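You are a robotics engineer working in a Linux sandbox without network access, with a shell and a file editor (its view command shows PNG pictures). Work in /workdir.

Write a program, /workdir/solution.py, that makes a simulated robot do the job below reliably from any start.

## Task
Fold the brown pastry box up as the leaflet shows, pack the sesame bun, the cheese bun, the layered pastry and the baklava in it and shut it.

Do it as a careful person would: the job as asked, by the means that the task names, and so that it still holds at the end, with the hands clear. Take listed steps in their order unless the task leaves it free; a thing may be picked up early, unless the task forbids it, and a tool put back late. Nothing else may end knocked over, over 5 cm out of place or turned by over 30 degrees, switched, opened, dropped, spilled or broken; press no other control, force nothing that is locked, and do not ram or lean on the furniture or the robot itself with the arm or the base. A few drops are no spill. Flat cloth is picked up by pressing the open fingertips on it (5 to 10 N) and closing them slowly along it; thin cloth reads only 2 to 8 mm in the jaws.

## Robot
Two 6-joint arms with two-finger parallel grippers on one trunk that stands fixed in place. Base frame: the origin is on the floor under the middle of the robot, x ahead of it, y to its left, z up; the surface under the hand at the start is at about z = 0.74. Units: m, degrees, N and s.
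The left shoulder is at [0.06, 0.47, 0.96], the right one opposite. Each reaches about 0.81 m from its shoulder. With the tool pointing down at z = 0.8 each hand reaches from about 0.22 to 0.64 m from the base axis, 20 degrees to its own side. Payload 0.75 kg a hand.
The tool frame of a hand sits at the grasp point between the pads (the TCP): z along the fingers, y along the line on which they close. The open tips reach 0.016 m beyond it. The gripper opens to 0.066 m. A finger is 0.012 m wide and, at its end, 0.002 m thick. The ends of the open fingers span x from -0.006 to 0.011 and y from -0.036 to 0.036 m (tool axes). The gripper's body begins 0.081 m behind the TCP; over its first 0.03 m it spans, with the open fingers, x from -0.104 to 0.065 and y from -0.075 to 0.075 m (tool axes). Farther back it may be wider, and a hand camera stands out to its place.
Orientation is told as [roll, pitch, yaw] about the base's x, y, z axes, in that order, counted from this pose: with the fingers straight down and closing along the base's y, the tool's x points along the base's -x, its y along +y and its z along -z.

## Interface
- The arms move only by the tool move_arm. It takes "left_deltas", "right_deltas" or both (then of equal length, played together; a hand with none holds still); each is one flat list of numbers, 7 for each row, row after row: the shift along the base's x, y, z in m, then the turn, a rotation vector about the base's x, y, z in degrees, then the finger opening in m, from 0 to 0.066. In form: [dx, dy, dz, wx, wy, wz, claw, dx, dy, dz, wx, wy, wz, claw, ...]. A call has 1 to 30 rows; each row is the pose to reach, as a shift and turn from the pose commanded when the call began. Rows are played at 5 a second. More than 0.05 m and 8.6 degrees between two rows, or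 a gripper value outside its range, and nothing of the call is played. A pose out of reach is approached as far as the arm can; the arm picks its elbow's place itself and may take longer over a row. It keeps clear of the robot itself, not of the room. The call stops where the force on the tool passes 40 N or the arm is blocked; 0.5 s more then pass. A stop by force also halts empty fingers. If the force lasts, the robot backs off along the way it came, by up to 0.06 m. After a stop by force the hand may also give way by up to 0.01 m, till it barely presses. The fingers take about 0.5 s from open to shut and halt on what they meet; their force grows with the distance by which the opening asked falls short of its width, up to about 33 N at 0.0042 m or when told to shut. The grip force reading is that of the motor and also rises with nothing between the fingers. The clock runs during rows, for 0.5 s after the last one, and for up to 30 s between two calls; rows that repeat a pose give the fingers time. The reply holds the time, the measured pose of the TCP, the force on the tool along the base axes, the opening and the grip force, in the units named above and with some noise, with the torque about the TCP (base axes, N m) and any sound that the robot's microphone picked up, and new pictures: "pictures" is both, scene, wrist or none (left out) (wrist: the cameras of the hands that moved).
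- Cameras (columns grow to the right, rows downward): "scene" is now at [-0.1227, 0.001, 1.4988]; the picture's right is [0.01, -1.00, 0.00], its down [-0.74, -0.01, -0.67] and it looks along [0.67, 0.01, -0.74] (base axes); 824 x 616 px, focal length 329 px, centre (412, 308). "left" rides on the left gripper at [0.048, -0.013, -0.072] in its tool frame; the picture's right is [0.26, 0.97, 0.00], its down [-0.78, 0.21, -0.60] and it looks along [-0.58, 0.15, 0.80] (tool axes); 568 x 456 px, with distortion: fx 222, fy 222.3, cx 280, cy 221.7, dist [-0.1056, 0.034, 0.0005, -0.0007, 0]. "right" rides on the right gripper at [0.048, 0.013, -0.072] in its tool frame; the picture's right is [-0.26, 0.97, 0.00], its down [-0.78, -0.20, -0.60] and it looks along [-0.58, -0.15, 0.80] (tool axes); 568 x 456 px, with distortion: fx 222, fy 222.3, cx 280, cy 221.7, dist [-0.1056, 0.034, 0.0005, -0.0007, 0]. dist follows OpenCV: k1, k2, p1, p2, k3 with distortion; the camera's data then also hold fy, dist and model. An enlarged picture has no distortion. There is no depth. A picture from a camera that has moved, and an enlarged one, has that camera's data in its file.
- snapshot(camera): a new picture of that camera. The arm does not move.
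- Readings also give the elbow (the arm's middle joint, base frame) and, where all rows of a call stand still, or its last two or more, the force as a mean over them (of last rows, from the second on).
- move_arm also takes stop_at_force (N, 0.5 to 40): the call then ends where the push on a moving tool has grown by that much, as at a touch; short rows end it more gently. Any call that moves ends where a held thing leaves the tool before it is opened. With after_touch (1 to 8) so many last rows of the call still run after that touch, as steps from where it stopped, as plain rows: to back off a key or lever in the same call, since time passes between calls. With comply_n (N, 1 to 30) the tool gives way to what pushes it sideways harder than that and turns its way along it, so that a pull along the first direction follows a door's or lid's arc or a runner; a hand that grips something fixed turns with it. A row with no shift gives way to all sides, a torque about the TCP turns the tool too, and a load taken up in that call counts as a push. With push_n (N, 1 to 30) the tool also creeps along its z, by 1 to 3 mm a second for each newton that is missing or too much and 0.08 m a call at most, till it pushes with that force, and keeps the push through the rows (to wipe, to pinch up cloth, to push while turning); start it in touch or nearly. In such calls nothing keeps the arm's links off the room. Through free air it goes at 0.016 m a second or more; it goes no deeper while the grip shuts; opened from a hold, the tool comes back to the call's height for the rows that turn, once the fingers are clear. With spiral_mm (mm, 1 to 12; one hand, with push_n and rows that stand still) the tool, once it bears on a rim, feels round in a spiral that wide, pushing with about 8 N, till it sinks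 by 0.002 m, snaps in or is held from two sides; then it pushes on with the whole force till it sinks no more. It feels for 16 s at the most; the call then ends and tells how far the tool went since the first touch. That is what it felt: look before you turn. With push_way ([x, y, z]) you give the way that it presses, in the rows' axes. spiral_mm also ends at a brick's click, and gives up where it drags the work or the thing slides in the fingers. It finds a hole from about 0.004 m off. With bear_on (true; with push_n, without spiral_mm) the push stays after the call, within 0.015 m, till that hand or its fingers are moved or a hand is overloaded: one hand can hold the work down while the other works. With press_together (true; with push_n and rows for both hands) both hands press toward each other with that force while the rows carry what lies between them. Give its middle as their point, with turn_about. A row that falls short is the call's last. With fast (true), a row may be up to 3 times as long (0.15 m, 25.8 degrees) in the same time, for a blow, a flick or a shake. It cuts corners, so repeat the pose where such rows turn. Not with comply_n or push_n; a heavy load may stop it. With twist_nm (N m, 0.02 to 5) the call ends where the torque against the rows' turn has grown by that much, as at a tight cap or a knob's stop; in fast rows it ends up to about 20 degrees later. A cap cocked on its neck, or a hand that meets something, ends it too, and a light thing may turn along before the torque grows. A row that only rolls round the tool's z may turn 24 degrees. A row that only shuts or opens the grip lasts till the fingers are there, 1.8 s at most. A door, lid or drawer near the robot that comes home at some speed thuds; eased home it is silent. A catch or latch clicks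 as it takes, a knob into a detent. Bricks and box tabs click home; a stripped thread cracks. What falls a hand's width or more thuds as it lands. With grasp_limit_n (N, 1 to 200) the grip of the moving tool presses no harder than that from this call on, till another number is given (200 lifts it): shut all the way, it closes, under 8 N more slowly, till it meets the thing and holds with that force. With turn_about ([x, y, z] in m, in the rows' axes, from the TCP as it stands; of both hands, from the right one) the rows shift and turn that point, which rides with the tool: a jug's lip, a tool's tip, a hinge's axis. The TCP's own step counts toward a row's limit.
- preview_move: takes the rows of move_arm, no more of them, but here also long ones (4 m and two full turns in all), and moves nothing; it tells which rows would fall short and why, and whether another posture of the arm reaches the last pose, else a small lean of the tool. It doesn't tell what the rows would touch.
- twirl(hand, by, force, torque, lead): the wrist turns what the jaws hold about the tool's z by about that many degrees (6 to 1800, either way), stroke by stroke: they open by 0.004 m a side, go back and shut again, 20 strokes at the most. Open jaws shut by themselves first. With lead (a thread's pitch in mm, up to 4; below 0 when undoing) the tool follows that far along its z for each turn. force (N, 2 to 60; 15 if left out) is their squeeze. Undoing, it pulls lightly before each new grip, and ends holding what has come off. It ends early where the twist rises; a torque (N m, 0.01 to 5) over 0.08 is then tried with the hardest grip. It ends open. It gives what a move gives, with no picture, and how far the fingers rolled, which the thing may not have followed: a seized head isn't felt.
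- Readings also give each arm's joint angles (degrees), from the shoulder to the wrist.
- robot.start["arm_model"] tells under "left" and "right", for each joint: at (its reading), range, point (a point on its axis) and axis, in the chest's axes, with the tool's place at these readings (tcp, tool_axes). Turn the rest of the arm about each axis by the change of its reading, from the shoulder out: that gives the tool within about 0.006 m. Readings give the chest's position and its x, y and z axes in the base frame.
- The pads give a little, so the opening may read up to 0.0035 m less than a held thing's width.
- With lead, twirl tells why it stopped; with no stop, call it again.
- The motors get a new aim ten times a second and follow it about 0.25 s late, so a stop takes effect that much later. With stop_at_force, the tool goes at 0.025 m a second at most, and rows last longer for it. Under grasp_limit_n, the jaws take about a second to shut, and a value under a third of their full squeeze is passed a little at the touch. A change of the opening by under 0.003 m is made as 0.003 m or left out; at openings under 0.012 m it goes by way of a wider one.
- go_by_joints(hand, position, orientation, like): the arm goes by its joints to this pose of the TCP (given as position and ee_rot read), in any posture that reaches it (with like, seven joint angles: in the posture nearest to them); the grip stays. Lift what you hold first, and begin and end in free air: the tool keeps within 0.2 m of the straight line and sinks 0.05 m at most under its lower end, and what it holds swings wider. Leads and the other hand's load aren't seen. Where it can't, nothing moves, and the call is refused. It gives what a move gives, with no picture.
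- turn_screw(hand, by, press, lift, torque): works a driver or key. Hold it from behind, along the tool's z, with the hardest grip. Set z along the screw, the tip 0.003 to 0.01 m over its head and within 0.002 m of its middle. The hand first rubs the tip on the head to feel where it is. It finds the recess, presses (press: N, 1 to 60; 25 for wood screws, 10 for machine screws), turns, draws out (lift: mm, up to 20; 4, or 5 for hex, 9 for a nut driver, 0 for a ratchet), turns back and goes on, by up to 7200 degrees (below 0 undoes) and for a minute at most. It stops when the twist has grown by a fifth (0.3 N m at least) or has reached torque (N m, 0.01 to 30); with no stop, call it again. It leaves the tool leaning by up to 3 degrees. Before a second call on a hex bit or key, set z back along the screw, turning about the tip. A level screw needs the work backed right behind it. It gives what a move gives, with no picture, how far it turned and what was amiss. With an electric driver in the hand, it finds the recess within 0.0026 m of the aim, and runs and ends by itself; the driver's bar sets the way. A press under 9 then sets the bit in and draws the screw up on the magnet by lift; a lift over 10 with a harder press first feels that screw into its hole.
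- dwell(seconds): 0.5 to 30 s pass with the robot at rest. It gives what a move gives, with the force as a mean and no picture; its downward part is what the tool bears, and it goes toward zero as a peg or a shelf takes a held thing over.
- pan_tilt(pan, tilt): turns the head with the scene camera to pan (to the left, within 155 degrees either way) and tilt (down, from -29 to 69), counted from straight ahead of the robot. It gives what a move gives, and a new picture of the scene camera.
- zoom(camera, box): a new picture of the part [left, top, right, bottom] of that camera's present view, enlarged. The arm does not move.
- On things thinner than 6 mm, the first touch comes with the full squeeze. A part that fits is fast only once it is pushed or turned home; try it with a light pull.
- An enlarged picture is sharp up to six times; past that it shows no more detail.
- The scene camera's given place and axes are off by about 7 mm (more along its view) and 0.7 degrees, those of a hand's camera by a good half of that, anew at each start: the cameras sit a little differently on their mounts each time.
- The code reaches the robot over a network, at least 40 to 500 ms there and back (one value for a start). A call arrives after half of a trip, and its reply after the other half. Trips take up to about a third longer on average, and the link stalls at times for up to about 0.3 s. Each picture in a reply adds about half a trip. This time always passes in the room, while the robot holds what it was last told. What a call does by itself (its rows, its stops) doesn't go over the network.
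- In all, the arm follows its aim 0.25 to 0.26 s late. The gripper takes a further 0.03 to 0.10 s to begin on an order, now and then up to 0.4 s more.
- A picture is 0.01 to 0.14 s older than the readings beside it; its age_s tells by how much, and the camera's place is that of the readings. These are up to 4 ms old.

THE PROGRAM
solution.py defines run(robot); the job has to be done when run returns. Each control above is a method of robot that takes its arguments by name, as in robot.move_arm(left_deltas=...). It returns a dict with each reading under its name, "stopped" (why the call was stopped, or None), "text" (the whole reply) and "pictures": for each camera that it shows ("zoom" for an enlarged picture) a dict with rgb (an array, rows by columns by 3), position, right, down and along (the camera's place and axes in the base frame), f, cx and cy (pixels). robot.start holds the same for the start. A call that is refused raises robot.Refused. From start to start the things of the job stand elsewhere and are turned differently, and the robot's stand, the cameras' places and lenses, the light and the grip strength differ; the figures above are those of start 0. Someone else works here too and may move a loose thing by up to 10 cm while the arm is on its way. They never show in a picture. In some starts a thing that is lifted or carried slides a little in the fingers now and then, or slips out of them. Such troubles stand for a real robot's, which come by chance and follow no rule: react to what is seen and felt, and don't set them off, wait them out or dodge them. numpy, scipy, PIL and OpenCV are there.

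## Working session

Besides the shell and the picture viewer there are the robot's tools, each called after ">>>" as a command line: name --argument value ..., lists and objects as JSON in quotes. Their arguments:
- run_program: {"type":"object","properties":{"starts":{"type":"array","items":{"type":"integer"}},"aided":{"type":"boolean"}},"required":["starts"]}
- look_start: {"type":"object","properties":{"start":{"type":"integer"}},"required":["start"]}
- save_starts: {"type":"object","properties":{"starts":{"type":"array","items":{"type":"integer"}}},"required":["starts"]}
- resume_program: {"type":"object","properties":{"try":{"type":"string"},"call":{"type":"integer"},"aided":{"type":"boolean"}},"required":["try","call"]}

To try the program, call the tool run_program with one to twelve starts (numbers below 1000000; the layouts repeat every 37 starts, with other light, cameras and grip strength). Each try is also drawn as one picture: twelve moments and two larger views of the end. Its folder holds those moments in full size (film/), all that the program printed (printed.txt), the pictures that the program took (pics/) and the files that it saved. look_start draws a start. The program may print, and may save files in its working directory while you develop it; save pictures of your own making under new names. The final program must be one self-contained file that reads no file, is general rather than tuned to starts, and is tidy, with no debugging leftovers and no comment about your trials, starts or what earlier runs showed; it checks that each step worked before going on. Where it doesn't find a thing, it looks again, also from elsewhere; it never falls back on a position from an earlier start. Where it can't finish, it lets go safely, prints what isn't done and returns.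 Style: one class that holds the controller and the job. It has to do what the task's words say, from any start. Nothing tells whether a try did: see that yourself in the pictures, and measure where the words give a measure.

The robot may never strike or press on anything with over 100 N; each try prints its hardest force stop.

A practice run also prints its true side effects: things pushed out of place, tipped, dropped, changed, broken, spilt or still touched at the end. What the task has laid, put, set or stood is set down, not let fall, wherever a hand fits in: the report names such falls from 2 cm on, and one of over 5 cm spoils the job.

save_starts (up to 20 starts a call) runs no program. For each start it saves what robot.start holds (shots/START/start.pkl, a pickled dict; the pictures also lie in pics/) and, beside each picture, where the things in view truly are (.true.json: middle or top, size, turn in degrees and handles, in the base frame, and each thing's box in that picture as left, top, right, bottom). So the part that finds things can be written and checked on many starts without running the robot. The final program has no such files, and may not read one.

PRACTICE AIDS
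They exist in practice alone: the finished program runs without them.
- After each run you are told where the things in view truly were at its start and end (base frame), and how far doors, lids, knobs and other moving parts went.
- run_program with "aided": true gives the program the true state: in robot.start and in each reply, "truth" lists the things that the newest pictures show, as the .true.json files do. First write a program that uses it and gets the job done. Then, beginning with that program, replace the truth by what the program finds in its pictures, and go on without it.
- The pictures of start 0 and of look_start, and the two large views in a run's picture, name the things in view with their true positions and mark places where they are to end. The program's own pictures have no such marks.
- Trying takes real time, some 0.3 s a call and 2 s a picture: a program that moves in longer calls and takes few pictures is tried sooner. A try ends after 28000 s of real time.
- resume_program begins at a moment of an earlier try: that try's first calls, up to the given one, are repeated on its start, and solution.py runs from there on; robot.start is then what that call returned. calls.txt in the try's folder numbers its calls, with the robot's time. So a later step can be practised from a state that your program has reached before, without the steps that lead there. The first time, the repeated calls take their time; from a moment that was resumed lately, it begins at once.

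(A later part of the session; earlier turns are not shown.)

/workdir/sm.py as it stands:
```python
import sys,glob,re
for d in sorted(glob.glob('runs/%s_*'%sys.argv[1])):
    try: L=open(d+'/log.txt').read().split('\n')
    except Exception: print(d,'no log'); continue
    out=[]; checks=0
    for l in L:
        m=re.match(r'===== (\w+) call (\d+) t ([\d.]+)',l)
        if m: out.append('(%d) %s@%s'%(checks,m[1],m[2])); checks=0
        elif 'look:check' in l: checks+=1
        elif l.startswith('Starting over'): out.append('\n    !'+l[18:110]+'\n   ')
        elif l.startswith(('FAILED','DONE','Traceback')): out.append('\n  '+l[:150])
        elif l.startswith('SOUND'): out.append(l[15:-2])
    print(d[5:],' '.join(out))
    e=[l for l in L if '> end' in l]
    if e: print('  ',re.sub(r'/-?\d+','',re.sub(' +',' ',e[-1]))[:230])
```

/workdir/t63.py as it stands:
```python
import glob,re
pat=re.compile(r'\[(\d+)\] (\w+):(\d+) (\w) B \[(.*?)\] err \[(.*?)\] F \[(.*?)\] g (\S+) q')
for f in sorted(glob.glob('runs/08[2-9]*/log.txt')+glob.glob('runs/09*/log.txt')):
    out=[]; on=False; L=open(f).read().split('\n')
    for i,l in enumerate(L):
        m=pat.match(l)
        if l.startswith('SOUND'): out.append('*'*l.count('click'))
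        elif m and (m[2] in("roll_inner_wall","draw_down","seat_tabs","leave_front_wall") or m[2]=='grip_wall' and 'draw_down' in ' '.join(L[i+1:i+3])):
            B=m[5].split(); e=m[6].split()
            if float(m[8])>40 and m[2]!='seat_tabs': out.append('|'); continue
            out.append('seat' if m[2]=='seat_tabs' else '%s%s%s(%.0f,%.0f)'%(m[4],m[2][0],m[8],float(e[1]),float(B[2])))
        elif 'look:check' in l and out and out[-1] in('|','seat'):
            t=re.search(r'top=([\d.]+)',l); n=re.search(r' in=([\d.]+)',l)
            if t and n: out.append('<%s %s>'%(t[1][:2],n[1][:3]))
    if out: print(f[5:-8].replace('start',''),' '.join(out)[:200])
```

>>> run_program --starts '[222,223,224,225,226,229,230,231,232,234]' --aided true

```text
start 222: the program ran to its end; ended at 1044 s after 414 calls; force stops 1, the hardest at 40 N; side effects: none; picture: runs/098_start222/film.png
truly, at the start (base frame, m): brown pastry box middle [0.399, 0.134, 0.741], turned 0.0 degrees; sesame bun middle [0.601, -0.232, 0.759], turned 80.0 degrees; brown pastry box inside top [0.399, 0.135, 0.743], turned 0.0 degrees; cheese bun middle [0.514, -0.133, 0.759], turned 80.0 degrees; layered pastry middle [0.616, -0.151, 0.757], turned 80.0 degrees; baklava middle [0.499, -0.214, 0.756], turned 80.0 degrees; brown pastry box left front ear middle [0.287, 0.015, 0.741], turned to -0.0 degrees (shut 90.0, open 0.0); brown pastry box left side middle [0.286, 0.133, 0.741], turned to 0.0 degrees (shut 90.0, open 0.0); brown pastry box inner wall middle [0.401, -0.044, 0.741], turned to -0.0 degrees (shut 90.0, open 0.0); brown pastry box front wall middle [0.4, 0.015, 0.741], turned to -0.0 degrees (shut 90.0, open 0.0); brown pastry box wall top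 middle [0.401, -0.014, 0.741], turned to -0.0 degrees (shut 90.0, open 0.0); brown pastry box left back ear middle [0.286, 0.25, 0.741], turned to 0.0 degrees (shut 90.0, open 0.0); brown pastry box back wall middle [0.399, 0.252, 0.741], turned to -0.0 degrees (shut 90.0, open 0.0); pastry pan middle [0.558, -0.183, 0.744], turned 80.0 degrees; brown pastry box right front ear middle [0.513, 0.017, 0.741], turned to -0.0 degrees (shut 90.0, open 0.0); brown pastry box right side middle [0.513, 0.135, 0.741], turned to 0.0 degrees (shut 90.0, open 0.0)
truly, at the end (base frame, m): brown pastry box middle [0.347, 0.102, 0.741], turned 0.0 degrees; brown pastry box inside top [0.347, 0.103, 0.743], turned 0.0 degrees; brown pastry box back wall middle [0.347, 0.194, 0.768], turned to 87.6 degrees (shut 90.0, open 0.0); brown pastry box left back ear middle [0.29, 0.19, 0.768], turned to 89.5 degrees (shut 90.0, open 0.0); brown pastry box right back ear middle [0.404, 0.191, 0.768], turned to 89.5 degrees (shut 90.0, open 0.0)
truly, parts that move: brown pastry box left front ear turns from 90 (shut) to 0 (open) degrees: -0 at the start, -77.6 to 153.2 on the way, 89.6 at the end; brown pastry box left side turns from 90 (shut) to 0 (open) degrees: 0 at the start, 0 to 160.8 on the way, 89.9 at the end; brown pastry box inner wall turns from 90 (shut) to 0 (open) degrees: -0 at the start, -0 to 109.6 on the way, 86.5 at the end; brown pastry box front wall turns from 90 (shut) to 0 (open) degrees: -0 at the start, -2.3 to 90.4 on the way, 89.5 at the end; brown pastry box wall top turns from 90 (shut) to 0 (open) degrees: -0 at the start, -0.1 to 95 on the way, 92.7 at the end; brown pastry box left back ear turns from 90 (shut) to 0 (open) degrees: 0 at the start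, -77.5 to 155.6 on the way, 89.5 at the end; brown pastry box back wall turns from 90 (shut) to 0 (open) degrees: -0 at the start, -0 to 87.6 on the way, 87.6 at the end; brown pastry box right front ear turns from 90 (shut) to 0 (open) degrees: -0 at the start, -77.4 to 152.1 on the way, 89.6 at the end

start 223: the program ran to its end; ended at 1017 s after 418 calls; force stops 0; side effects: none; picture: runs/098_start223/film.png
truly, at the start (base frame, m): brown pastry box middle [0.452, 0.129, 0.741], turned -12.0 degrees; sesame bun middle [0.425, -0.237, 0.759], turned -153.0 degrees; brown pastry box inside top [0.452, 0.131, 0.743], turned -12.0 degrees; cheese bun middle [0.399, -0.367, 0.759], turned -153.0 degrees; layered pastry middle [0.352, -0.274, 0.757], turned -153.0 degrees; baklava middle [0.472, -0.33, 0.756], turned -153.0 degrees; pastry pan middle [0.412, -0.302, 0.744], turned -153.0 degrees; brown pastry box left front ear middle [0.317, 0.038, 0.741], turned to -0.0 degrees (shut 90.0, open 0.0); brown pastry box left side middle [0.341, 0.153, 0.741], turned to 0.0 degrees (shut 90.0, open 0.0); brown pastry box front wall middle [0.427, 0.013, 0.741], turned to -0.0 degrees (shut 90.0, open 0.0); brown pastry box wall top middle [0.421, -0.016, 0.741], turned to -0.0 degrees (shut 90.0, open 0.0); brown pastry box inner wall middle [0.415, -0.045, 0.741], turned to -0.0 degrees (shut 90.0, open 0.0); brown pastry box left back ear middle [0.366, 0.268, 0.741], turned to 0.0 degrees (shut 90.0, open 0.0); brown pastry box right front ear middle [0.538, -0.01, 0.741], turned to -0.0 degrees (shut 90.0, open 0.0); brown pastry box back wall middle [0.477, 0.245, 0.741], turned to -0.0 degrees (shut 90.0, open 0.0); brown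 pastry box right side middle [0.563, 0.105, 0.741], turned to 0.0 degrees (shut 90.0, open 0.0)
truly, at the end (base frame, m): brown pastry box middle [0.35, 0.103, 0.741], turned -1.0 degrees; brown pastry box inside top [0.35, 0.105, 0.743], turned -1.0 degrees; pastry pan middle [0.412, -0.302, 0.744], turned -153.0 degrees; brown pastry box back wall middle [0.351, 0.196, 0.768], turned to 87.6 degrees (shut 90.0, open 0.0); brown pastry box left back ear middle [0.293, 0.192, 0.768], turned to 89.5 degrees (shut 90.0, open 0.0); brown pastry box right back ear middle [0.408, 0.191, 0.768], turned to 89.5 degrees (shut 90.0, open 0.0)
truly, parts that move: brown pastry box left front ear turns from 90 (shut) to 0 (open) degrees: -0 at the start, -78.1 to 152.1 on the way, 89.6 at the end; brown pastry box left side turns from 90 (shut) to 0 (open) degrees: 0 at the start, 0 to 160.9 on the way, 89.5 at the end; brown pastry box front wall turns from 90 (shut) to 0 (open) degrees: -0 at the start, -1.9 to 90.4 on the way, 89.5 at the end; brown pastry box wall top turns from 90 (shut) to 0 (open) degrees: -0 at the start, -0.1 to 95.1 on the way, 92.9 at the end; brown pastry box inner wall turns from 90 (shut) to 0 (open) degrees: -0 at the start, -0 to 109.8 on the way, 86.4 at the end; brown pastry box left back ear turns from 90 (shut) to 0 (open) degrees: 0 at the start, -78 to 154.6 on the way, 89.5 at the end; brown pastry box right front ear turns from 90 (shut) to 0 (open) degrees: -0 at the start, -75.4 to 150.7 on the way, 89.6 at the end; brown pastry box back wall turns from 90 (shut) to 0 (open) degrees: -0 at the start, -0.1 to 87.6 on the way, 87.6 at the end

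start 224: the program ran to its end; ended at 960 s after 400 calls; force stops 0; side effects: none; picture: runs/098_start224/film.png
truly, at the start (base frame, m): brown pastry box middle [0.34, 0.149, 0.741], turned -10.0 degrees; sesame bun middle [0.328, -0.268, 0.759], turned 34.0 degrees; brown pastry box inside top [0.34, 0.151, 0.743], turned -10.0 degrees; cheese bun middle [0.337, -0.136, 0.759], turned 34.0 degrees; layered pastry middle [0.396, -0.222, 0.757], turned 34.0 degrees; baklava middle [0.27, -0.182, 0.756], turned 34.0 degrees; pastry pan middle [0.333, -0.202, 0.744], turned 34.0 degrees; brown pastry box inner wall middle [0.31, -0.026, 0.741], turned to -0.0 degrees (shut 90.0, open 0.0); brown pastry box wall top middle [0.315, 0.003, 0.741], turned to -0.0 degrees (shut 90.0, open 0.0); brown pastry box right front ear middle [0.432, 0.014, 0.741], turned to -0.0 degrees (shut 90.0, open 0.0); brown pastry box front wall middle [0.32, 0.033, 0.741], turned to -0.0 degrees (shut 90.0, open 0.0); brown pastry box left front ear middle [0.209, 0.052, 0.741], turned to -0.0 degrees (shut 90.0, open 0.0); brown pastry box left side middle [0.228, 0.168, 0.741], turned to -0.0 degrees (shut 90.0, open 0.0); brown pastry box right side middle [0.452, 0.13, 0.741], turned to -0.0 degrees (shut 90.0, open 0.0); brown pastry box back wall middle [0.36, 0.266, 0.741], turned to -0.0 degrees (shut 90.0, open 0.0); brown pastry box left back ear middle [0.248, 0.284, 0.741], turned to 0.0 degrees (shut 90.0, open 0.0)
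truly, at the end (base frame, m): brown pastry box middle [0.353, 0.098, 0.741], turned -1.0 degrees; brown pastry box inside top [0.353, 0.1, 0.743], turned -1.0 degrees; red napkin middle [0.579, 0.675, 0.761], its own corners [[0.563, 0.674, 0.751], [0.668, 0.68, 0.741], [0.531, 0.612, 0.752], [0.474, 0.661, 0.741]], 18% lying open; brown pastry box left back ear middle [0.298, 0.187, 0.768], turned to 89.5 degrees (shut 90.0, open 0.0); brown pastry box back wall middle [0.355, 0.191, 0.768], turned to 87.6 degrees (shut 90.0, open 0.0); pastry pan middle [0.333, -0.202, 0.744], turned 34.0 degrees; brown pastry box right back ear middle [0.412, 0.185, 0.768], turned to 89.5 degrees (shut 90.0, open 0.0)
truly, parts that move: brown pastry box inner wall turns from 90 (shut) to 0 (open) degrees: -0 at the start, -0 to 109.6 on the way, 88.6 at the end; brown pastry box wall top turns from 90 (shut) to 0 (open) degrees: -0 at the start, -0.1 to 94.2 on the way, 90.6 at the end; brown pastry box right front ear turns from 90 (shut) to 0 (open) degrees: -0 at the start, -75 to 152.5 on the way, 89.6 at the end; brown pastry box front wall turns from 90 (shut) to 0 (open) degrees: -0 at the start, -0.9 to 90.5 on the way, 89.5 at the end; brown pastry box left front ear turns from 90 (shut) to 0 (open) degrees: -0 at the start, -76.5 to 152.5 on the way, 89.6 at the end; brown pastry box left side turns from 90 (shut) to 0 (open) degrees: -0 at the start, -0 to 160.4 on the way, 89.8 at the end; brown pastry box right side turns from 90 (shut) to 0 (open) degrees: -0 at the start, -0 to 160 on the way, 89.9 at the end; brown pastry box back wall turns from 90 (shut) to 0 (open) degrees: -0 at the start, -0 to 87.6 on the way, 87.6 at the end

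start 225: the program ran to its end; ended at 1189 s after 483 calls; force stops 0; side effects: none; picture: runs/098_start225/film.png
truly, at the start (base frame, m): brown pastry box middle [0.373, 0.034, 0.741], turned -3.0 degrees; sesame bun middle [0.315, -0.263, 0.759], turned -158.0 degrees; brown pastry box inside top [0.373, 0.036, 0.743], turned -3.0 degrees; cheese bun middle [0.279, -0.391, 0.759], turned -158.0 degrees; layered pastry middle [0.239, -0.294, 0.757], turned -158.0 degrees; baklava middle [0.355, -0.36, 0.756], turned -158.0 degrees; brown pastry box left side middle [0.26, 0.04, 0.741], turned to 0.0 degrees (shut 90.0, open 0.0); brown pastry box left front ear middle [0.254, -0.077, 0.741], turned to -0.0 degrees (shut 90.0, open 0.0); brown pastry box front wall middle [0.367, -0.084, 0.741], turned to -0.0 degrees (shut 90.0, open 0.0); brown pastry box wall top middle [0.365, -0.114, 0.741], turned to -0.0 degrees (shut 90.0, open 0.0); brown pastry box inner wall middle [0.364, -0.143, 0.741], turned to -0.0 degrees (shut 90.0, open 0.0); pastry pan middle [0.297, -0.327, 0.744], turned -158.0 degrees; brown pastry box left back ear middle [0.266, 0.158, 0.741], turned to 0.0 degrees (shut 90.0, open 0.0); brown pastry box back wall middle [0.379, 0.152, 0.741], turned to -0.0 degrees (shut 90.0, open 0.0); brown pastry box right side middle [0.486, 0.028, 0.741], turned to 0.0 degrees (shut 90.0, open 0.0); brown pastry box right front ear middle [0.48, -0.089, 0.741], turned to -0.0 degrees (shut 90.0, open 0.0)
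truly, at the end (base frame, m): brown pastry box middle [0.353, 0.111, 0.741], turned -2.0 degrees; brown pastry box inside top [0.353, 0.112, 0.743], turned -2.0 degrees; pastry pan middle [0.297, -0.327, 0.744], turned -158.0 degrees; red napkin middle [0.579, 0.625, 0.761], its own corners [[0.563, 0.625, 0.751], [0.668, 0.63, 0.741], [0.531, 0.562, 0.752], [0.474, 0.611, 0.741]], 18% lying open; brown pastry box left back ear middle [0.299, 0.201, 0.768], turned to 89.5 degrees (shut 90.0, open 0.0); brown pastry box back wall middle [0.356, 0.203, 0.768], turned to 87.6 degrees (shut 90.0, open 0.0); brown pastry box right back ear middle [0.413, 0.197, 0.768], turned to 89.5 degrees (shut 90.0, open 0.0)
truly, parts that move: brown pastry box left side turns from 90 (shut) to 0 (open) degrees: 0 at the start, 0 to 160.7 on the way, 89.8 at the end; brown pastry box left front ear turns from 90 (shut) to 0 (open) degrees: -0 at the start, -77.5 to 152.2 on the way, 89.6 at the end; brown pastry box front wall turns from 90 (shut) to 0 (open) degrees: -0 at the start, -0.9 to 90.4 on the way, 89.5 at the end; brown pastry box wall top turns from 90 (shut) to 0 (open) degrees: -0 at the start, -0.1 to 95 on the way, 90.9 at the end; brown pastry box inner wall turns from 90 (shut) to 0 (open) degrees: -0 at the start, -0 to 110.3 on the way, 88.3 at the end; brown pastry box left back ear turns from 90 (shut) to 0 (open) degrees: 0 at the start, -77.5 to 154.1 on the way, 89.5 at the end; brown pastry box back wall turns from 90 (shut) to 0 (open) degrees: -0 at the start, -0 to 87.6 on the way, 87.6 at the end; brown pastry box right side turns from 90 (shut) to 0 (open) degrees: 0 at the start, 0 to 160.5 on the way, 90 at the end

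start 226: the program ran to its end; ended at 1131 s after 411 calls; force stops 0; side effects: none; picture: runs/098_start226/film.png
truly, at the start (base frame, m): brown pastry box middle [0.313, 0.151, 0.741], turned -29.0 degrees; sesame bun middle [0.359, -0.138, 0.759], turned -91.0 degrees; brown pastry box inside top [0.314, 0.152, 0.743], turned -29.0 degrees; cheese bun middle [0.463, -0.22, 0.759], turned -91.0 degrees; layered pastry middle [0.359, -0.22, 0.757], turned -91.0 degrees; baklava middle [0.463, -0.138, 0.756], turned -91.0 degrees; brown pastry box right front ear middle [0.355, -0.007, 0.741], turned to -0.0 degrees (shut 90.0, open 0.0); brown pastry box right side middle [0.412, 0.096, 0.741], turned to 0.0 degrees (shut 90.0, open 0.0); brown pastry box front wall middle [0.256, 0.047, 0.741], turned to -0.0 degrees (shut 90.0, open 0.0); pastry pan middle [0.411, -0.179, 0.744], turned -91.0 degrees; brown pastry box wall top middle [0.242, 0.021, 0.741], turned to -0.0 degrees (shut 90.0, open 0.0); brown pastry box inner wall middle [0.227, -0.005, 0.741], turned to 0.0 degrees (shut 90.0, open 0.0); brown pastry box right back ear middle [0.469, 0.199, 0.741], turned to 0.0 degrees (shut 90.0, open 0.0); brown pastry box back wall middle [0.371, 0.254, 0.741], turned to -0.0 degrees (shut 90.0, open 0.0); brown pastry box left side middle [0.214, 0.205, 0.741], turned to -0.0 degrees (shut 90.0, open 0.0); brown pastry box left back ear middle [0.271, 0.308, 0.741], turned to 0.0 degrees (shut 90.0, open 0.0)
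truly, at the end (base frame, m): brown pastry box middle [0.354, 0.092, 0.741], turned -1.0 degrees; brown pastry box inside top [0.354, 0.094, 0.743], turned -1.0 degrees; brown pastry box back wall middle [0.355, 0.185, 0.768], turned to 87.6 degrees (shut 90.0, open 0.0); brown pastry box left back ear middle [0.298, 0.182, 0.768], turned to 89.5 degrees (shut 90.0, open 0.0); brown pastry box right back ear middle [0.412, 0.18, 0.768], turned to 89.5 degrees (shut 90.0, open 0.0)
truly, parts that move: brown pastry box right front ear turns from 90 (shut) to 0 (open) degrees: -0 at the start, -75.2 to 150.7 on the way, 89.6 at the end; brown pastry box right side turns from 90 (shut) to 0 (open) degrees: 0 at the start, 0 to 160 on the way, 90 at the end; brown pastry box front wall turns from 90 (shut) to 0 (open) degrees: -0 at the start, -2.8 to 90.4 on the way, 89.5 at the end; brown pastry box wall top turns from 90 (shut) to 0 (open) degrees: -0 at the start, -0.1 to 95 on the way, 94.8 at the end; brown pastry box inner wall turns from 90 (shut) to 0 (open) degrees: 0 at the start, 0 to 109.6 on the way, 84.4 at the end; brown pastry box right back ear turns from 90 (shut) to 0 (open) degrees: 0 at the start, -75.2 to 154 on the way, 89.5 at the end; brown pastry box back wall turns from 90 (shut) to 0 (open) degrees: -0 at the start, -0 to 87.6 on the way, 87.6 at the end; brown pastry box left side turns from 90 (shut) to 0 (open) degrees: -0 at the start, -0 to 160.5 on the way, 89.9 at the end

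start 229: the program ran to its end; ended at 997 s after 424 calls; force stops 0; side effects: none; picture: runs/098_start229/film.png
truly, at the start (base frame, m): brown pastry box middle [0.502, 0.21, 0.741], turned 5.0 degrees; sesame bun middle [0.556, -0.139, 0.759], turned 137.0 degrees; brown pastry box inside top [0.502, 0.211, 0.743], turned 5.0 degrees; cheese bun middle [0.425, -0.159, 0.759], turned 137.0 degrees; layered pastry middle [0.496, -0.083, 0.757], turned 137.0 degrees; baklava middle [0.485, -0.215, 0.756], turned 137.0 degrees; brown pastry box left side middle [0.39, 0.199, 0.741], turned to 0.0 degrees (shut 90.0, open 0.0); brown pastry box left front ear middle [0.401, 0.082, 0.741], turned to -0.0 degrees (shut 90.0, open 0.0); brown pastry box front wall middle [0.514, 0.092, 0.741], turned to -0.0 degrees (shut 90.0, open 0.0); brown pastry box left back ear middle [0.379, 0.316, 0.741], turned to 0.0 degrees (shut 90.0, open 0.0); brown pastry box wall top middle [0.517, 0.062, 0.741], turned to -0.0 degrees (shut 90.0, open 0.0); brown pastry box inner wall middle [0.519, 0.033, 0.741], turned to -0.0 degrees (shut 90.0, open 0.0); brown pastry box back wall middle [0.491, 0.327, 0.741], turned to -0.0 degrees (shut 90.0, open 0.0); brown pastry box right side middle [0.615, 0.22, 0.741], turned to 0.0 degrees (shut 90.0, open 0.0); brown pastry box right front ear middle [0.626, 0.103, 0.741], turned to -0.0 degrees (shut 90.0, open 0.0); brown pastry box left lid wing middle [0.378, 0.433, 0.741], turned to 0.0 degrees (shut 90.0, open 0.0)
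truly, at the end (base frame, m): brown pastry box middle [0.351, 0.099, 0.741], turned 1.0 degrees; brown pastry box inside top [0.351, 0.101, 0.743], turned 1.0 degrees; brown pastry box back wall middle [0.349, 0.192, 0.768], turned to 87.6 degrees (shut 90.0, open 0.0); brown pastry box left back ear middle [0.292, 0.186, 0.768], turned to 89.5 degrees (shut 90.0, open 0.0); brown pastry box right back ear middle [0.407, 0.188, 0.768], turned to 89.5 degrees (shut 90.0, open 0.0)
truly, parts that move: brown pastry box left side turns from 90 (shut) to 0 (open) degrees: 0 at the start, 0 to 160.8 on the way, 90 at the end; brown pastry box left front ear turns from 90 (shut) to 0 (open) degrees: -0 at the start, -77.7 to 152.1 on the way, 89.6 at the end; brown pastry box front wall turns from 90 (shut) to 0 (open) degrees: -0 at the start, -2 to 90.4 on the way, 89.5 at the end; brown pastry box left back ear turns from 90 (shut) to 0 (open) degrees: 0 at the start, -77.7 to 154 on the way, 89.5 at the end; brown pastry box wall top turns from 90 (shut) to 0 (open) degrees: -0 at the start, -0.1 to 95.1 on the way, 94.8 at the end; brown pastry box inner wall turns from 90 (shut) to 0 (open) degrees: -0 at the start, -0 to 110 on the way, 84.4 at the end; brown pastry box back wall turns from 90 (shut) to 0 (open) degrees: -0 at the start, -0 to 87.6 on the way, 87.6 at the end; brown pastry box right side turns from 90 (shut) to 0 (open) degrees: 0 at the start, 0 to 159.7 on the way, 90 at the end

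start 230: the program ran to its end; ended at 1120 s after 412 calls; force stops 0; side effects: none; picture: runs/098_start230/film.png
truly, at the start (base frame, m): brown pastry box middle [0.357, 0.08, 0.741], turned -9.0 degrees; sesame bun middle [0.424, -0.33, 0.759], turned 119.0 degrees; brown pastry box inside top [0.357, 0.082, 0.743], turned -9.0 degrees; cheese bun middle [0.293, -0.31, 0.759], turned 119.0 degrees; layered pastry middle [0.384, -0.259, 0.757], turned 119.0 degrees; baklava middle [0.333, -0.381, 0.756], turned 119.0 degrees; brown pastry box front wall middle [0.337, -0.037, 0.741], turned to -0.0 degrees (shut 90.0, open 0.0); brown pastry box wall top middle [0.332, -0.066, 0.741], turned to -0.0 degrees (shut 90.0, open 0.0); brown pastry box left front ear middle [0.226, -0.017, 0.741], turned to -0.0 degrees (shut 90.0, open 0.0); brown pastry box inner wall middle [0.328, -0.095, 0.741], turned to -0.0 degrees (shut 90.0, open 0.0); brown pastry box left side middle [0.245, 0.099, 0.741], turned to 0.0 degrees (shut 90.0, open 0.0); brown pastry box right front ear middle [0.449, -0.054, 0.741], turned to -0.0 degrees (shut 90.0, open 0.0); brown pastry box right side middle [0.468, 0.062, 0.741], turned to 0.0 degrees (shut 90.0, open 0.0); pastry pan middle [0.358, -0.32, 0.744], turned 119.0 degrees; brown pastry box back wall middle [0.376, 0.197, 0.741], turned to -0.0 degrees (shut 90.0, open 0.0); brown pastry box left back ear middle [0.264, 0.215, 0.741], turned to 0.0 degrees (shut 90.0, open 0.0)
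truly, at the end (base frame, m): brown pastry box middle [0.36, 0.103, 0.741], turned 0.0 degrees; brown pastry box inside top [0.36, 0.104, 0.743], turned 0.0 degrees; pastry pan middle [0.358, -0.32, 0.744], turned 119.0 degrees; red napkin middle [0.579, 0.625, 0.761], its own corners [[0.563, 0.624, 0.751], [0.668, 0.63, 0.741], [0.531, 0.562, 0.752], [0.474, 0.611, 0.741]], 18% lying open; brown pastry box left back ear middle [0.303, 0.191, 0.768], turned to 89.5 degrees (shut 90.0, open 0.0); brown pastry box back wall middle [0.36, 0.195, 0.768], turned to 87.6 degrees (shut 90.0, open 0.0); brown pastry box right back ear middle [0.417, 0.191, 0.768], turned to 89.5 degrees (shut 90.0, open 0.0)
truly, parts that move: brown pastry box front wall turns from 90 (shut) to 0 (open) degrees: -0 at the start, -2.4 to 90.4 on the way, 89.5 at the end; brown pastry box wall top turns from 90 (shut) to 0 (open) degrees: -0 at the start, -0.1 to 94.9 on the way, 90.5 at the end; brown pastry box left front ear turns from 90 (shut) to 0 (open) degrees: -0 at the start, -77.4 to 151.8 on the way, 89.6 at the end; brown pastry box inner wall turns from 90 (shut) to 0 (open) degrees: -0 at the start, -0 to 109.7 on the way, 88.7 at the end; brown pastry box left side turns from 90 (shut) to 0 (open) degrees: 0 at the start, 0 to 160.7 on the way, 90.1 at the end; brown pastry box right front ear turns from 90 (shut) to 0 (open) degrees: -0 at the start, -74.9 to 153.6 on the way, 89.6 at the end; brown pastry box right side turns from 90 (shut) to 0 (open) degrees: 0 at the start, 0 to 159.9 on the way, 90.1 at the end; brown pastry box back wall turns from 90 (shut) to 0 (open) degrees: -0 at the start, -0.3 to 87.6 on the way, 87.6 at the end

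start 231: the program ran to its end; ended at 1047 s after 425 calls; force stops 0; side effects: none; picture: runs/098_start231/film.png
truly, at the start (base frame, m): brown pastry box middle [0.442, 0.266, 0.741], turned 16.0 degrees; sesame bun middle [0.525, -0.134, 0.759], turned 146.0 degrees; brown pastry box inside top [0.442, 0.268, 0.743], turned 16.0 degrees; cheese bun middle [0.399, -0.174, 0.759], turned 146.0 degrees; layered pastry middle [0.458, -0.088, 0.757], turned 146.0 degrees; baklava middle [0.466, -0.22, 0.756], turned 146.0 degrees; pastry pan middle [0.462, -0.154, 0.744], turned 146.0 degrees; brown pastry box left side middle [0.333, 0.236, 0.741], turned to 0.0 degrees (shut 90.0, open 0.0); brown pastry box left front ear middle [0.365, 0.122, 0.741], turned to -0.0 degrees (shut 90.0, open 0.0); brown pastry box front wall middle [0.474, 0.153, 0.741], turned to -0.0 degrees (shut 90.0, open 0.0); brown pastry box wall top middle [0.482, 0.124, 0.741], turned to -0.0 degrees (shut 90.0, open 0.0); brown pastry box inner wall middle [0.49, 0.095, 0.741], turned to -0.0 degrees (shut 90.0, open 0.0); brown pastry box left back ear middle [0.301, 0.349, 0.741], turned to 0.0 degrees (shut 90.0, open 0.0); brown pastry box back wall middle [0.41, 0.38, 0.741], turned to -0.0 degrees (shut 90.0, open 0.0); brown pastry box right side middle [0.551, 0.297, 0.741], turned to 0.0 degrees (shut 90.0, open 0.0); brown pastry box right front ear middle [0.583, 0.184, 0.741], turned to -0.0 degrees (shut 90.0, open 0.0)
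truly, at the end (base frame, m): brown pastry box middle [0.359, 0.107, 0.741], turned -1.0 degrees; brown pastry box inside top [0.359, 0.109, 0.743], turned -1.0 degrees; brown pastry box left back ear middle [0.304, 0.197, 0.768], turned to 89.5 degrees (shut 90.0, open 0.0); brown pastry box back wall middle [0.361, 0.2, 0.768], turned to 87.6 degrees (shut 90.0, open 0.0); brown pastry box right back ear middle [0.418, 0.195, 0.768], turned to 89.5 degrees (shut 90.0, open 0.0)
truly, parts that move: brown pastry box left side turns from 90 (shut) to 0 (open) degrees: 0 at the start, 0 to 161 on the way, 89.8 at the end; brown pastry box left front ear turns from 90 (shut) to 0 (open) degrees: -0 at the start, -78.4 to 151.2 on the way, 89.6 at the end; brown pastry box front wall turns from 90 (shut) to 0 (open) degrees: -0 at the start, -0.7 to 90.4 on the way, 89.5 at the end; brown pastry box wall top turns from 90 (shut) to 0 (open) degrees: -0 at the start, -0.1 to 95.1 on the way, 93.9 at the end; brown pastry box inner wall turns from 90 (shut) to 0 (open) degrees: -0 at the start, -0 to 109.9 on the way, 85.3 at the end; brown pastry box left back ear turns from 90 (shut) to 0 (open) degrees: 0 at the start, -78.3 to 153.9 on the way, 89.5 at the end; brown pastry box back wall turns from 90 (shut) to 0 (open) degrees: -0 at the start, -0.2 to 87.6 on the way, 87.6 at the end; brown pastry box right side turns from 90 (shut) to 0 (open) degrees: 0 at the start, 0 to 160.2 on the way, 89.9 at the end

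start 232: the program ran to its end; ended at 1049 s after 419 calls; force stops 0; side effects: none; picture: runs/098_start232/film.png
truly, at the start (base frame, m): brown pastry box middle [0.405, 0.191, 0.741], turned -6.0 degrees; sesame bun middle [0.431, -0.24, 0.759], turned 146.0 degrees; brown pastry box inside top [0.406, 0.192, 0.743], turned -6.0 degrees; cheese bun middle [0.305, -0.28, 0.759], turned 146.0 degrees; layered pastry middle [0.364, -0.194, 0.757], turned 146.0 degrees; baklava middle [0.372, -0.326, 0.756], turned 146.0 degrees; pastry pan middle [0.368, -0.26, 0.744], turned 146.0 degrees; brown pastry box front wall middle [0.394, 0.073, 0.741], turned to -0.0 degrees (shut 90.0, open 0.0); brown pastry box wall top middle [0.391, 0.043, 0.741], turned to -0.0 degrees (shut 90.0, open 0.0); brown pastry box left front ear middle [0.282, 0.085, 0.741], turned to -0.0 degrees (shut 90.0, open 0.0); brown pastry box inner wall middle [0.388, 0.014, 0.741], turned to -0.0 degrees (shut 90.0, open 0.0); brown pastry box left side middle [0.293, 0.202, 0.741], turned to 0.0 degrees (shut 90.0, open 0.0); brown pastry box right front ear middle [0.507, 0.063, 0.741], turned to -0.0 degrees (shut 90.0, open 0.0); brown pastry box right side middle [0.518, 0.18, 0.741], turned to 0.0 degrees (shut 90.0, open 0.0); brown pastry box back wall middle [0.417, 0.309, 0.741], turned to -0.0 degrees (shut 90.0, open 0.0); brown pastry box left back ear middle [0.304, 0.319, 0.741], turned to 0.0 degrees (shut 90.0, open 0.0)
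truly, at the end (base frame, m): brown pastry box middle [0.353, 0.106, 0.741], turned 0.0 degrees; brown pastry box inside top [0.353, 0.107, 0.743], turned 0.0 degrees; pastry pan middle [0.368, -0.26, 0.744], turned 146.0 degrees; brown pastry box left back ear middle [0.296, 0.194, 0.768], turned to 89.5 degrees (shut 90.0, open 0.0); brown pastry box back wall middle [0.353, 0.198, 0.768], turned to 87.6 degrees (shut 90.0, open 0.0); brown pastry box right back ear middle [0.41, 0.194, 0.768], turned to 89.5 degrees (shut 90.0, open 0.0)
truly, parts that move: brown pastry box front wall turns from 90 (shut) to 0 (open) degrees: -0 at the start, -3.2 to 90.4 on the way, 89.5 at the end; brown pastry box wall top turns from 90 (shut) to 0 (open) degrees: -0 at the start, -0.1 to 95.1 on the way, 93.8 at the end; brown pastry box left front ear turns from 90 (shut) to 0 (open) degrees: -0 at the start, -78.4 to 150.6 on the way, 89.6 at the end; brown pastry box inner wall turns from 90 (shut) to 0 (open) degrees: -0 at the start, -0 to 102.4 on the way, 85.4 at the end; brown pastry box left side turns from 90 (shut) to 0 (open) degrees: 0 at the start, 0 to 161 on the way, 89.8 at the end; brown pastry box right front ear turns from 90 (shut) to 0 (open) degrees: -0 at the start, -77 to 150 on the way, 89.6 at the end; brown pastry box right side turns from 90 (shut) to 0 (open) degrees: 0 at the start, 0 to 160.6 on the way, 90 at the end; brown pastry box back wall turns from 90 (shut) to 0 (open) degrees: -0 at the start, -0 to 87.6 on the way, 87.6 at the end

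start 234: the program ran to its end; ended at 1170 s after 447 calls; force stops 0; side effects: none; picture: runs/098_start234/film.png
truly, at the start (base frame, m): brown pastry box middle [0.358, 0.095, 0.741], turned 25.0 degrees; sesame bun middle [0.454, -0.371, 0.759], turned 3.0 degrees; brown pastry box inside top [0.357, 0.097, 0.743], turned 25.0 degrees; cheese bun middle [0.532, -0.264, 0.759], turned 3.0 degrees; layered pastry middle [0.536, -0.367, 0.757], turned 3.0 degrees; baklava middle [0.45, -0.267, 0.756], turned 3.0 degrees; brown pastry box front wall middle [0.408, -0.012, 0.741], turned to -0.0 degrees (shut 90.0, open 0.0); brown pastry box left side middle [0.255, 0.048, 0.741], turned to 0.0 degrees (shut 90.0, open 0.0); brown pastry box wall top middle [0.421, -0.039, 0.741], turned to -0.0 degrees (shut 90.0, open 0.0); brown pastry box left front ear middle [0.305, -0.059, 0.741], turned to -0.0 degrees (shut 90.0, open 0.0); brown pastry box inner wall middle [0.433, -0.065, 0.741], turned to -0.0 degrees (shut 90.0, open 0.0); brown pastry box right side middle [0.46, 0.143, 0.741], turned to -0.0 degrees (shut 90.0, open 0.0); brown pastry box right front ear middle [0.51, 0.037, 0.741], turned to -0.0 degrees (shut 90.0, open 0.0); brown pastry box back wall middle [0.308, 0.203, 0.741], turned to -0.0 degrees (shut 90.0, open 0.0); pastry pan middle [0.493, -0.317, 0.744], turned 3.0 degrees; brown pastry box left back ear middle [0.206, 0.154, 0.741], turned to 0.0 degrees (shut 90.0, open 0.0)
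truly, at the end (base frame, m): brown pastry box middle [0.35, 0.1, 0.741], turned 0.0 degrees; brown pastry box inside top [0.35, 0.101, 0.743], turned 0.0 degrees; pastry pan middle [0.493, -0.317, 0.744], turned 3.0 degrees; brown pastry box back wall middle [0.35, 0.192, 0.768], turned to 89.7 degrees (shut 90.0, open 0.0); brown pastry box left back ear middle [0.292, 0.188, 0.768], turned to 89.6 degrees (shut 90.0, open 0.0); red napkin middle [0.629, 0.625, 0.761], its own corners [[0.613, 0.625, 0.751], [0.718, 0.63, 0.741], [0.581, 0.562, 0.752], [0.524, 0.611, 0.741]], 18% lying open; brown pastry box right back ear middle [0.407, 0.189, 0.768], turned to 89.6 degrees (shut 90.0, open 0.0)
truly, parts that move: brown pastry box front wall turns from 90 (shut) to 0 (open) degrees: -0 at the start, -1.2 to 90.5 on the way, 89.5 at the end; brown pastry box left side turns from 90 (shut) to 0 (open) degrees: 0 at the start, 0 to 160.5 on the way, 89.5 at the end; brown pastry box wall top turns from 90 (shut) to 0 (open) degrees: -0 at the start, -0.1 to 92.8 on the way, 90.8 at the end; brown pastry box left front ear turns from 90 (shut) to 0 (open) degrees: -0 at the start, -76.8 to 151.6 on the way, 89.6 at the end; brown pastry box inner wall turns from 90 (shut) to 0 (open) degrees: -0 at the start, -0 to 109.8 on the way, 88.4 at the end; brown pastry box right side turns from 90 (shut) to 0 (open) degrees: -0 at the start, -0 to 160.3 on the way, 89.5 at the end; brown pastry box right front ear turns from 90 (shut) to 0 (open) degrees: -0 at the start, -76 to 151 on the way, 89.6 at the end; brown pastry box back wall turns from 90 (shut) to 0 (open) degrees: -0 at the start, -0 to 89.7 on the way, 89.7 at the end
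```

```bash
cd /workdir; cp final_v091.py solution.py; python3 sm.py 098 | cut -c1-260; python3 t63.py | tail -10
```

```text
098_start222 (0) s0@0 (0) s1@19 
    !the arm was stopped: stopped in row 3 (right hand): the force on the tool passed its limit a
    (3) s2@122 (4) s3@167 click, click (3) s4@224 (3) s5@258 (4) s6@295 (1) s7@307 (5) s8@393 (1) end@413 
  DONE t 1037.8
    > end [414] true [0.347, 0.102, 0.741] 0.0 tilt 0 est-true [-3.4 -6.4] 0.0 fw=89.5? top=92.7? in=86.5? bw=88 lid=93? flap=87? S+=90? S-=90? W+=90? W-=90? E+f=90? E+b=90 E-f=90? E-b=90
098_start223 (0) s0@0 (0) s1@19 (3) s2@123 (4) s3@168 click, click (3) s4@225 (3) s5@259 (4) s6@296 (1) s7@308 (5) s8@397 (1) end@417 
  DONE t 1010.6
    > end [418] true [0.35, 0.103, 0.741] -1.0 tilt 0 est-true [-7.5 -4.2] -0.8 fw=89.5? top=92.9? in=86.4? bw=88 lid=92? flap=88? S+=90? S-=90? W+=89? W-=89? E+f=90? E+b=90 E-f=90? E-b=90
098_start224 (0) s0@0 (0) s1@19 (3) s2@105 (4) s3@150 click, click (3) s4@207 (3) s5@241 (4) s6@278 (1) s7@290 (5) s8@379 (1) end@399 
  DONE t 954.3
    > end [400] true [0.353, 0.098, 0.741] -1.0 tilt 0 est-true [-5.2 1.3] -0.9 fw=89.5? top=90.6? in=88.6? bw=88 lid=92? flap=87? S+=90? S-=90? W+=89? W-=90? E+f=90? E+b=90 E-f=90? E-b=90
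098_start225 (0) s0@0 (0) s1@19 (3) s2@117 (4) s3@162 click, click (3) s4@219 (3) s5@253 (4) s6@290 (1) s7@302 
    !the arm was stopped: stopped in row 6 (right hand): the held thing left the tool; the comman
    
    !the box is out of the right hand's reach.
    (8) s8@462 (1) end@482 
  DONE t 1182.8
    > end [483] true [0.353, 0.111, 0.741] -2.0 tilt 0 est-true [-3.8 -1.6] -1.6 fw=89.5? top=90.9? in=88.3? bw=88 lid=92? flap=88? S+=90? S-=90? W+=89? W-=89? E+f=90? E+b=90 E-f=90? E-b=90
098_start226 (0) s0@0 (0) s1@19 (3) s2@116 (4) s3@161 click, click (3) s4@218 (3) s5@252 (4) s6@289 (1) s7@301 (5) s8@390 (1) end@410 
  DONE t 1123.8
    > end [411] true [0.354, 0.092, 0.741] -1.0 tilt 0 est-true [-7.3 4.9] -0.5 fw=89.5? top=94.8? in=84.4? bw=88 lid=93? flap=87? S+=90? S-=90? W+=90? W-=90? E+f=90? E+b=90 E-f=90? E-b=90
098_start229 (0) s0@0 (0) s1@19 (3) s2@128 (4) s3@173 click, click (3) s4@231 (3) s5@265 (4) s6@302 (1) s7@314 (5) s8@403 (1) end@423 
  DONE t 991.2
    > end [424] true [0.351, 0.099, 0.741] 1.0 tilt 0 est-true [ 2. -3.3] 0.2 fw=89.5? top=94.8? in=84.4? bw=88 lid=92? flap=87? S+=90? S-=90? W+=89? W-=89? E+f=90? E+b=90 E-f=90? E-b=90
098_start230 (0) s0@0 (0) s1@19 (3) s2@116 (4) s3@161 click, click (3) s4@218 (3) s5@252 (4) s6@290 (1) s7@302 (5) s8@391 (1) end@411 
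  DONE t 1113.2
    > end [412] true [0.36, 0.103, 0.741] 0.0 tilt 0 est-true [-0.2 -2.7] -0.3 fw=89.5? top=90.5? in=88.7? bw=88 lid=92? flap=88? S+=90? S-=90? W+=89? W-=90? E+f=90? E+b=90 E-f=90? E-b=90
098_start231 (0) s0@0 (0) s1@19 (3) s2@125 (4) s3@170 click, click (3) s4@228 (3) s5@262 (4) s6@299 (1) s7@311 (5) s8@404 (1) end@424 
  DONE t 1039.9
    > end [425] true [0.359, 0.107, 0.741] -1.0 tilt 0 est-true [-3.4 -2.5] -1.7 fw=89.5? top=93.9? in=85.3? bw=88 lid=93? flap=87? S+=90? S-=90? W+=89? W-=89? E+f=90? E+b=90 E-f=90? E-b=90
098_start232 (0) s0@0 (0) s1@19 (3) s2@113 (4) s3@158 click, click (3) s4@216 (3) s5@250 (4) s6@287 (1) s7@299 (5) s8@398 (1) end@418 
  DONE t 1043.0
    > end [419] true [0.353, 0.106, 0.741] 0.0 tilt 0 est-true [ 5.4 -3.5] -0.3 fw=89.5? top=93.8? in=85.4? bw=88 lid=92? flap=88? S+=90? S-=90? W+=89? W-=89? E+f=90? E+b=90 E-f=90? E-b=90
098_start234 (0) s0@0 (0) s1@19 (3) s2@117 (4) s3@162 click, click (5) s4@254 (3) s5@288 (4) s6@325 (1) s7@337 (5) s8@426 (1) end@446 
  DONE t 1163.1
    > end [447] true [0.35, 0.1, 0.741] 0.0 tilt 0 est-true [-3. -3.1] 0.6 fw=89.5? top=90.8? in=88.4? bw=90 lid=92? flap=88? S+=90? S-=90? W+=90? W-=90? E+f=90? E+b=90 E-f=90? E-b=90
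098_222 rr15.0(5,22) rr8.3(-1,23) rr8.6(-0,23) rd9.0(-0,23) ** rd9.3(-0,9) | <80 98.> seat <94 85.>
098_223 rr13.3(4,22) rr8.4(-0,22) rr10.1(0,20) rd8.6(-0,20) ** rd8.9(0,15) | <80 99.> seat <95 85.>
098_224 rr14.0(3,22) rr8.6(-2,22) rr8.6(-0,20) rd8.5(-1,20) rd8.5(-1,20) | <76 103> ** seat <93 85.>
098_225 rr14.6(5,23) rr8.5(-0,23) rr9.0(-1,21) rd8.6(-1,21) ** rd8.8(-0,17) | <79 99.> seat <94 85.>
098_226 rr13.8(5,22) rr8.6(-0,22) rr8.6(-0,22) rd8.6(-0,23) ** rd8.8(0,17) | <79 99.> seat <95 84.>
098_229 rr15.9(5,20) rr8.4(-2,20) rr10.0(0,18) rd8.6(-0,18) ** rd8.6(-0,17) | <80 99.> seat <95 84.>
098_230 rr13.6(5,22) rr8.4(-0,22) rr8.4(-0,21) rd8.8(-0,21) ** rd9.6(-0,7) | <80 98.> seat <93 85.>
098_231 rr12.5(2,23) rr8.4(-1,23) rr10.3(0,23) rd9.9(-0,23) rd8.4(-0,23) ** rd8.7(-0,13) | <79 99.> seat <95 84.>
098_232 rr12.0(0,23) rr8.7(-0,23) rr9.0(-1,22) rd9.0(-1,22) ** rd9.2(-1,9) | <80 98.> seat <95 84.>
098_234 rr17.2(7,22) rr15.8(6,22) | <52 49.> rr14.6(4,26) rr13.0(4,26) | <52 55.> rr13.0(1,22) rr8.5(-3,22) rr10.1(0,21) rd8.6(-0,21) ** rd9.0(0,17) | <79 99.> seat <92 86.>
```

```bash
cd /workdir; grep -n -B7 -A3 "out of the right hand's reach" runs/098_start225/log.txt | cut -c1-260 | sed 's/  */ /g'; grep -n -B8 -A2 "STOPPED" runs/098_start222/log.txt | cut -c1-170 | sed 's/  */ /g' | head -14; grep -h MOVED runs/098_*/log.txt | grep -v "bun\|layered\|baklava" | head
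```

```text
304-MOVED cheese bun [387..388] [0. 9. 0.]
305-MOVED layered pastry [387..388] [ 0. 6. -54.]
306-[388] pack_one:1681 r B [-31.2 39.5 15.4] err [1.8 0.5 2.4] F [-1.8 -5.2 4.2] g 38.7 q [ 62 63 45 17 51 146]
307-[389] pack_one:1682 r B [-31.9 39.8 13. ] err [1.1 0.8 0. ] F [-0.7 -0.8 2.2] g 51.7 q [ 62 63 45 17 51 146]
308-[390] pack_one:1684 r B [-30.8 40.7 93.2] err [2.2 1.7 0.2] F [ 1. -0.1 -2. ] g 51.7 q [ 62 56 42 15 59 149]
309- bring_to [350. 100. 0.] from [351.3 100. -0.5]
310- > look:check [397] true [0.354, 0.257, 0.741] -7.0 tilt 0 est-true [-6.2 -0.9] -5.8 q 0.72 fw=89.5?/90 top=91.0?/90 in=88.3?/90 bw=31/29 lid=26/29 flap=80/79 S+=90?/90 S-=90/90 W+=89/92 W-=90/90 E+f=90?/87 E+b=87/87 E-f=90?/86 E-b=87/87
311:Starting over, as the box is out of the right hand's reach.
312- > look:take_stock [402] true [0.354, 0.257, 0.741] -7.0 tilt 0 est-true [-6.2 -0.9] -5.9 q 0.73 fw=89.5?/90 top=91.0?/90 in=88.3?/90 bw=31/28 lid=26/30 flap=80/79 S+=90?/90 S-=90/90 W+=89/92 W-=90/90 E+f=90?/87 E+b=87/87 E-f=90?/86 E-b=87/87
313- bring_to [350. 100. 0.] from [347.8 256.1 -5.9]
314- > look:confirm_box [404] true [0.354, 0.257, 0.741] -7.0 tilt 0 est-true [-5.8 -0.9] -5.9 q 0.75 fw=89.5/90 top=91.0/90 in=88.3/90 bw=31/28 lid=26/30 flap=80/79 S+=90/90 S-=90/90 W+=89/92 W-=90/90 E+f=90/87 E+b=87/87 E-f=90?/86 E-b=87/87
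44-[41] pry:1262 l B [112.8 -0. 27. ] err [-15.1 -8.7 -7.1] F [ 4.2 -3.6 -2.3] g 65.9 q [ 35 44 76 3 70 122]
45-[41] pry:1262 r B [-15.9 -42.9 3.5] err [ 2.3 -1.9 -0.5] F [-1. -2.5 26.8] g 0.0 q [59 62 52 28 40 45]
46-[42] pry:1265 l B [154.9 8.4 49.1] err [ 2.9 3.4 -1.2] F [-5.5 2.3 1.5] g 65.9 q [ 32 47 66 2 75 122]
47- > look:pry [45] true [0.358, 0.177, 0.741] 2.0 tilt 0 est-true [ 2.4 -3.6] 2.1 q 0.94 S+=5/5
48-SETTLE left [ 3.2 2.6 -2.4]
49-[47] hover:1084 l B [150.4 9.5 15.4] err [1.1 4.5 1.1] F [0.6 0.1 1. ] g 65.9 q [ 32 48 70 3 70 123]
50-[48] pry:1254 l B [138.5 10.3 -0.3] err [-0.7 5.3 -0.5] F [22.9 0.7 0.4] g 66.2 q [ 33 48 74 3 67 123]
51-[48] pry:1254 r B [-14.3 -43.3 3.6] err [ 2.1 -2.1 -0.4] F [-15.6 -9.9 28.2] g 0.0 q [59 62 52 28 40 44]
52:STOPPED stopped in row 3 (right hand): the force on the tool passed its limit at 40 N (the readings are from after the stop); the commanded pose is now the measured on
53-[49] pry:1262 l B [135.6 10.9 5.5] err [0. 0. 0.] F [-3.2 1.2 0.8] g 65.9 q [ 33 47 75 3 67 123]
54-[49] pry:1262 r B [-15. -41.4 6.6] err [0. 0. 0.] F [-0.6 -1.8 1. ] g 0.0 q [59 62 52 28 40 45]
MOVED pastry pan [392..393] [ 3. -2.  0.]
```

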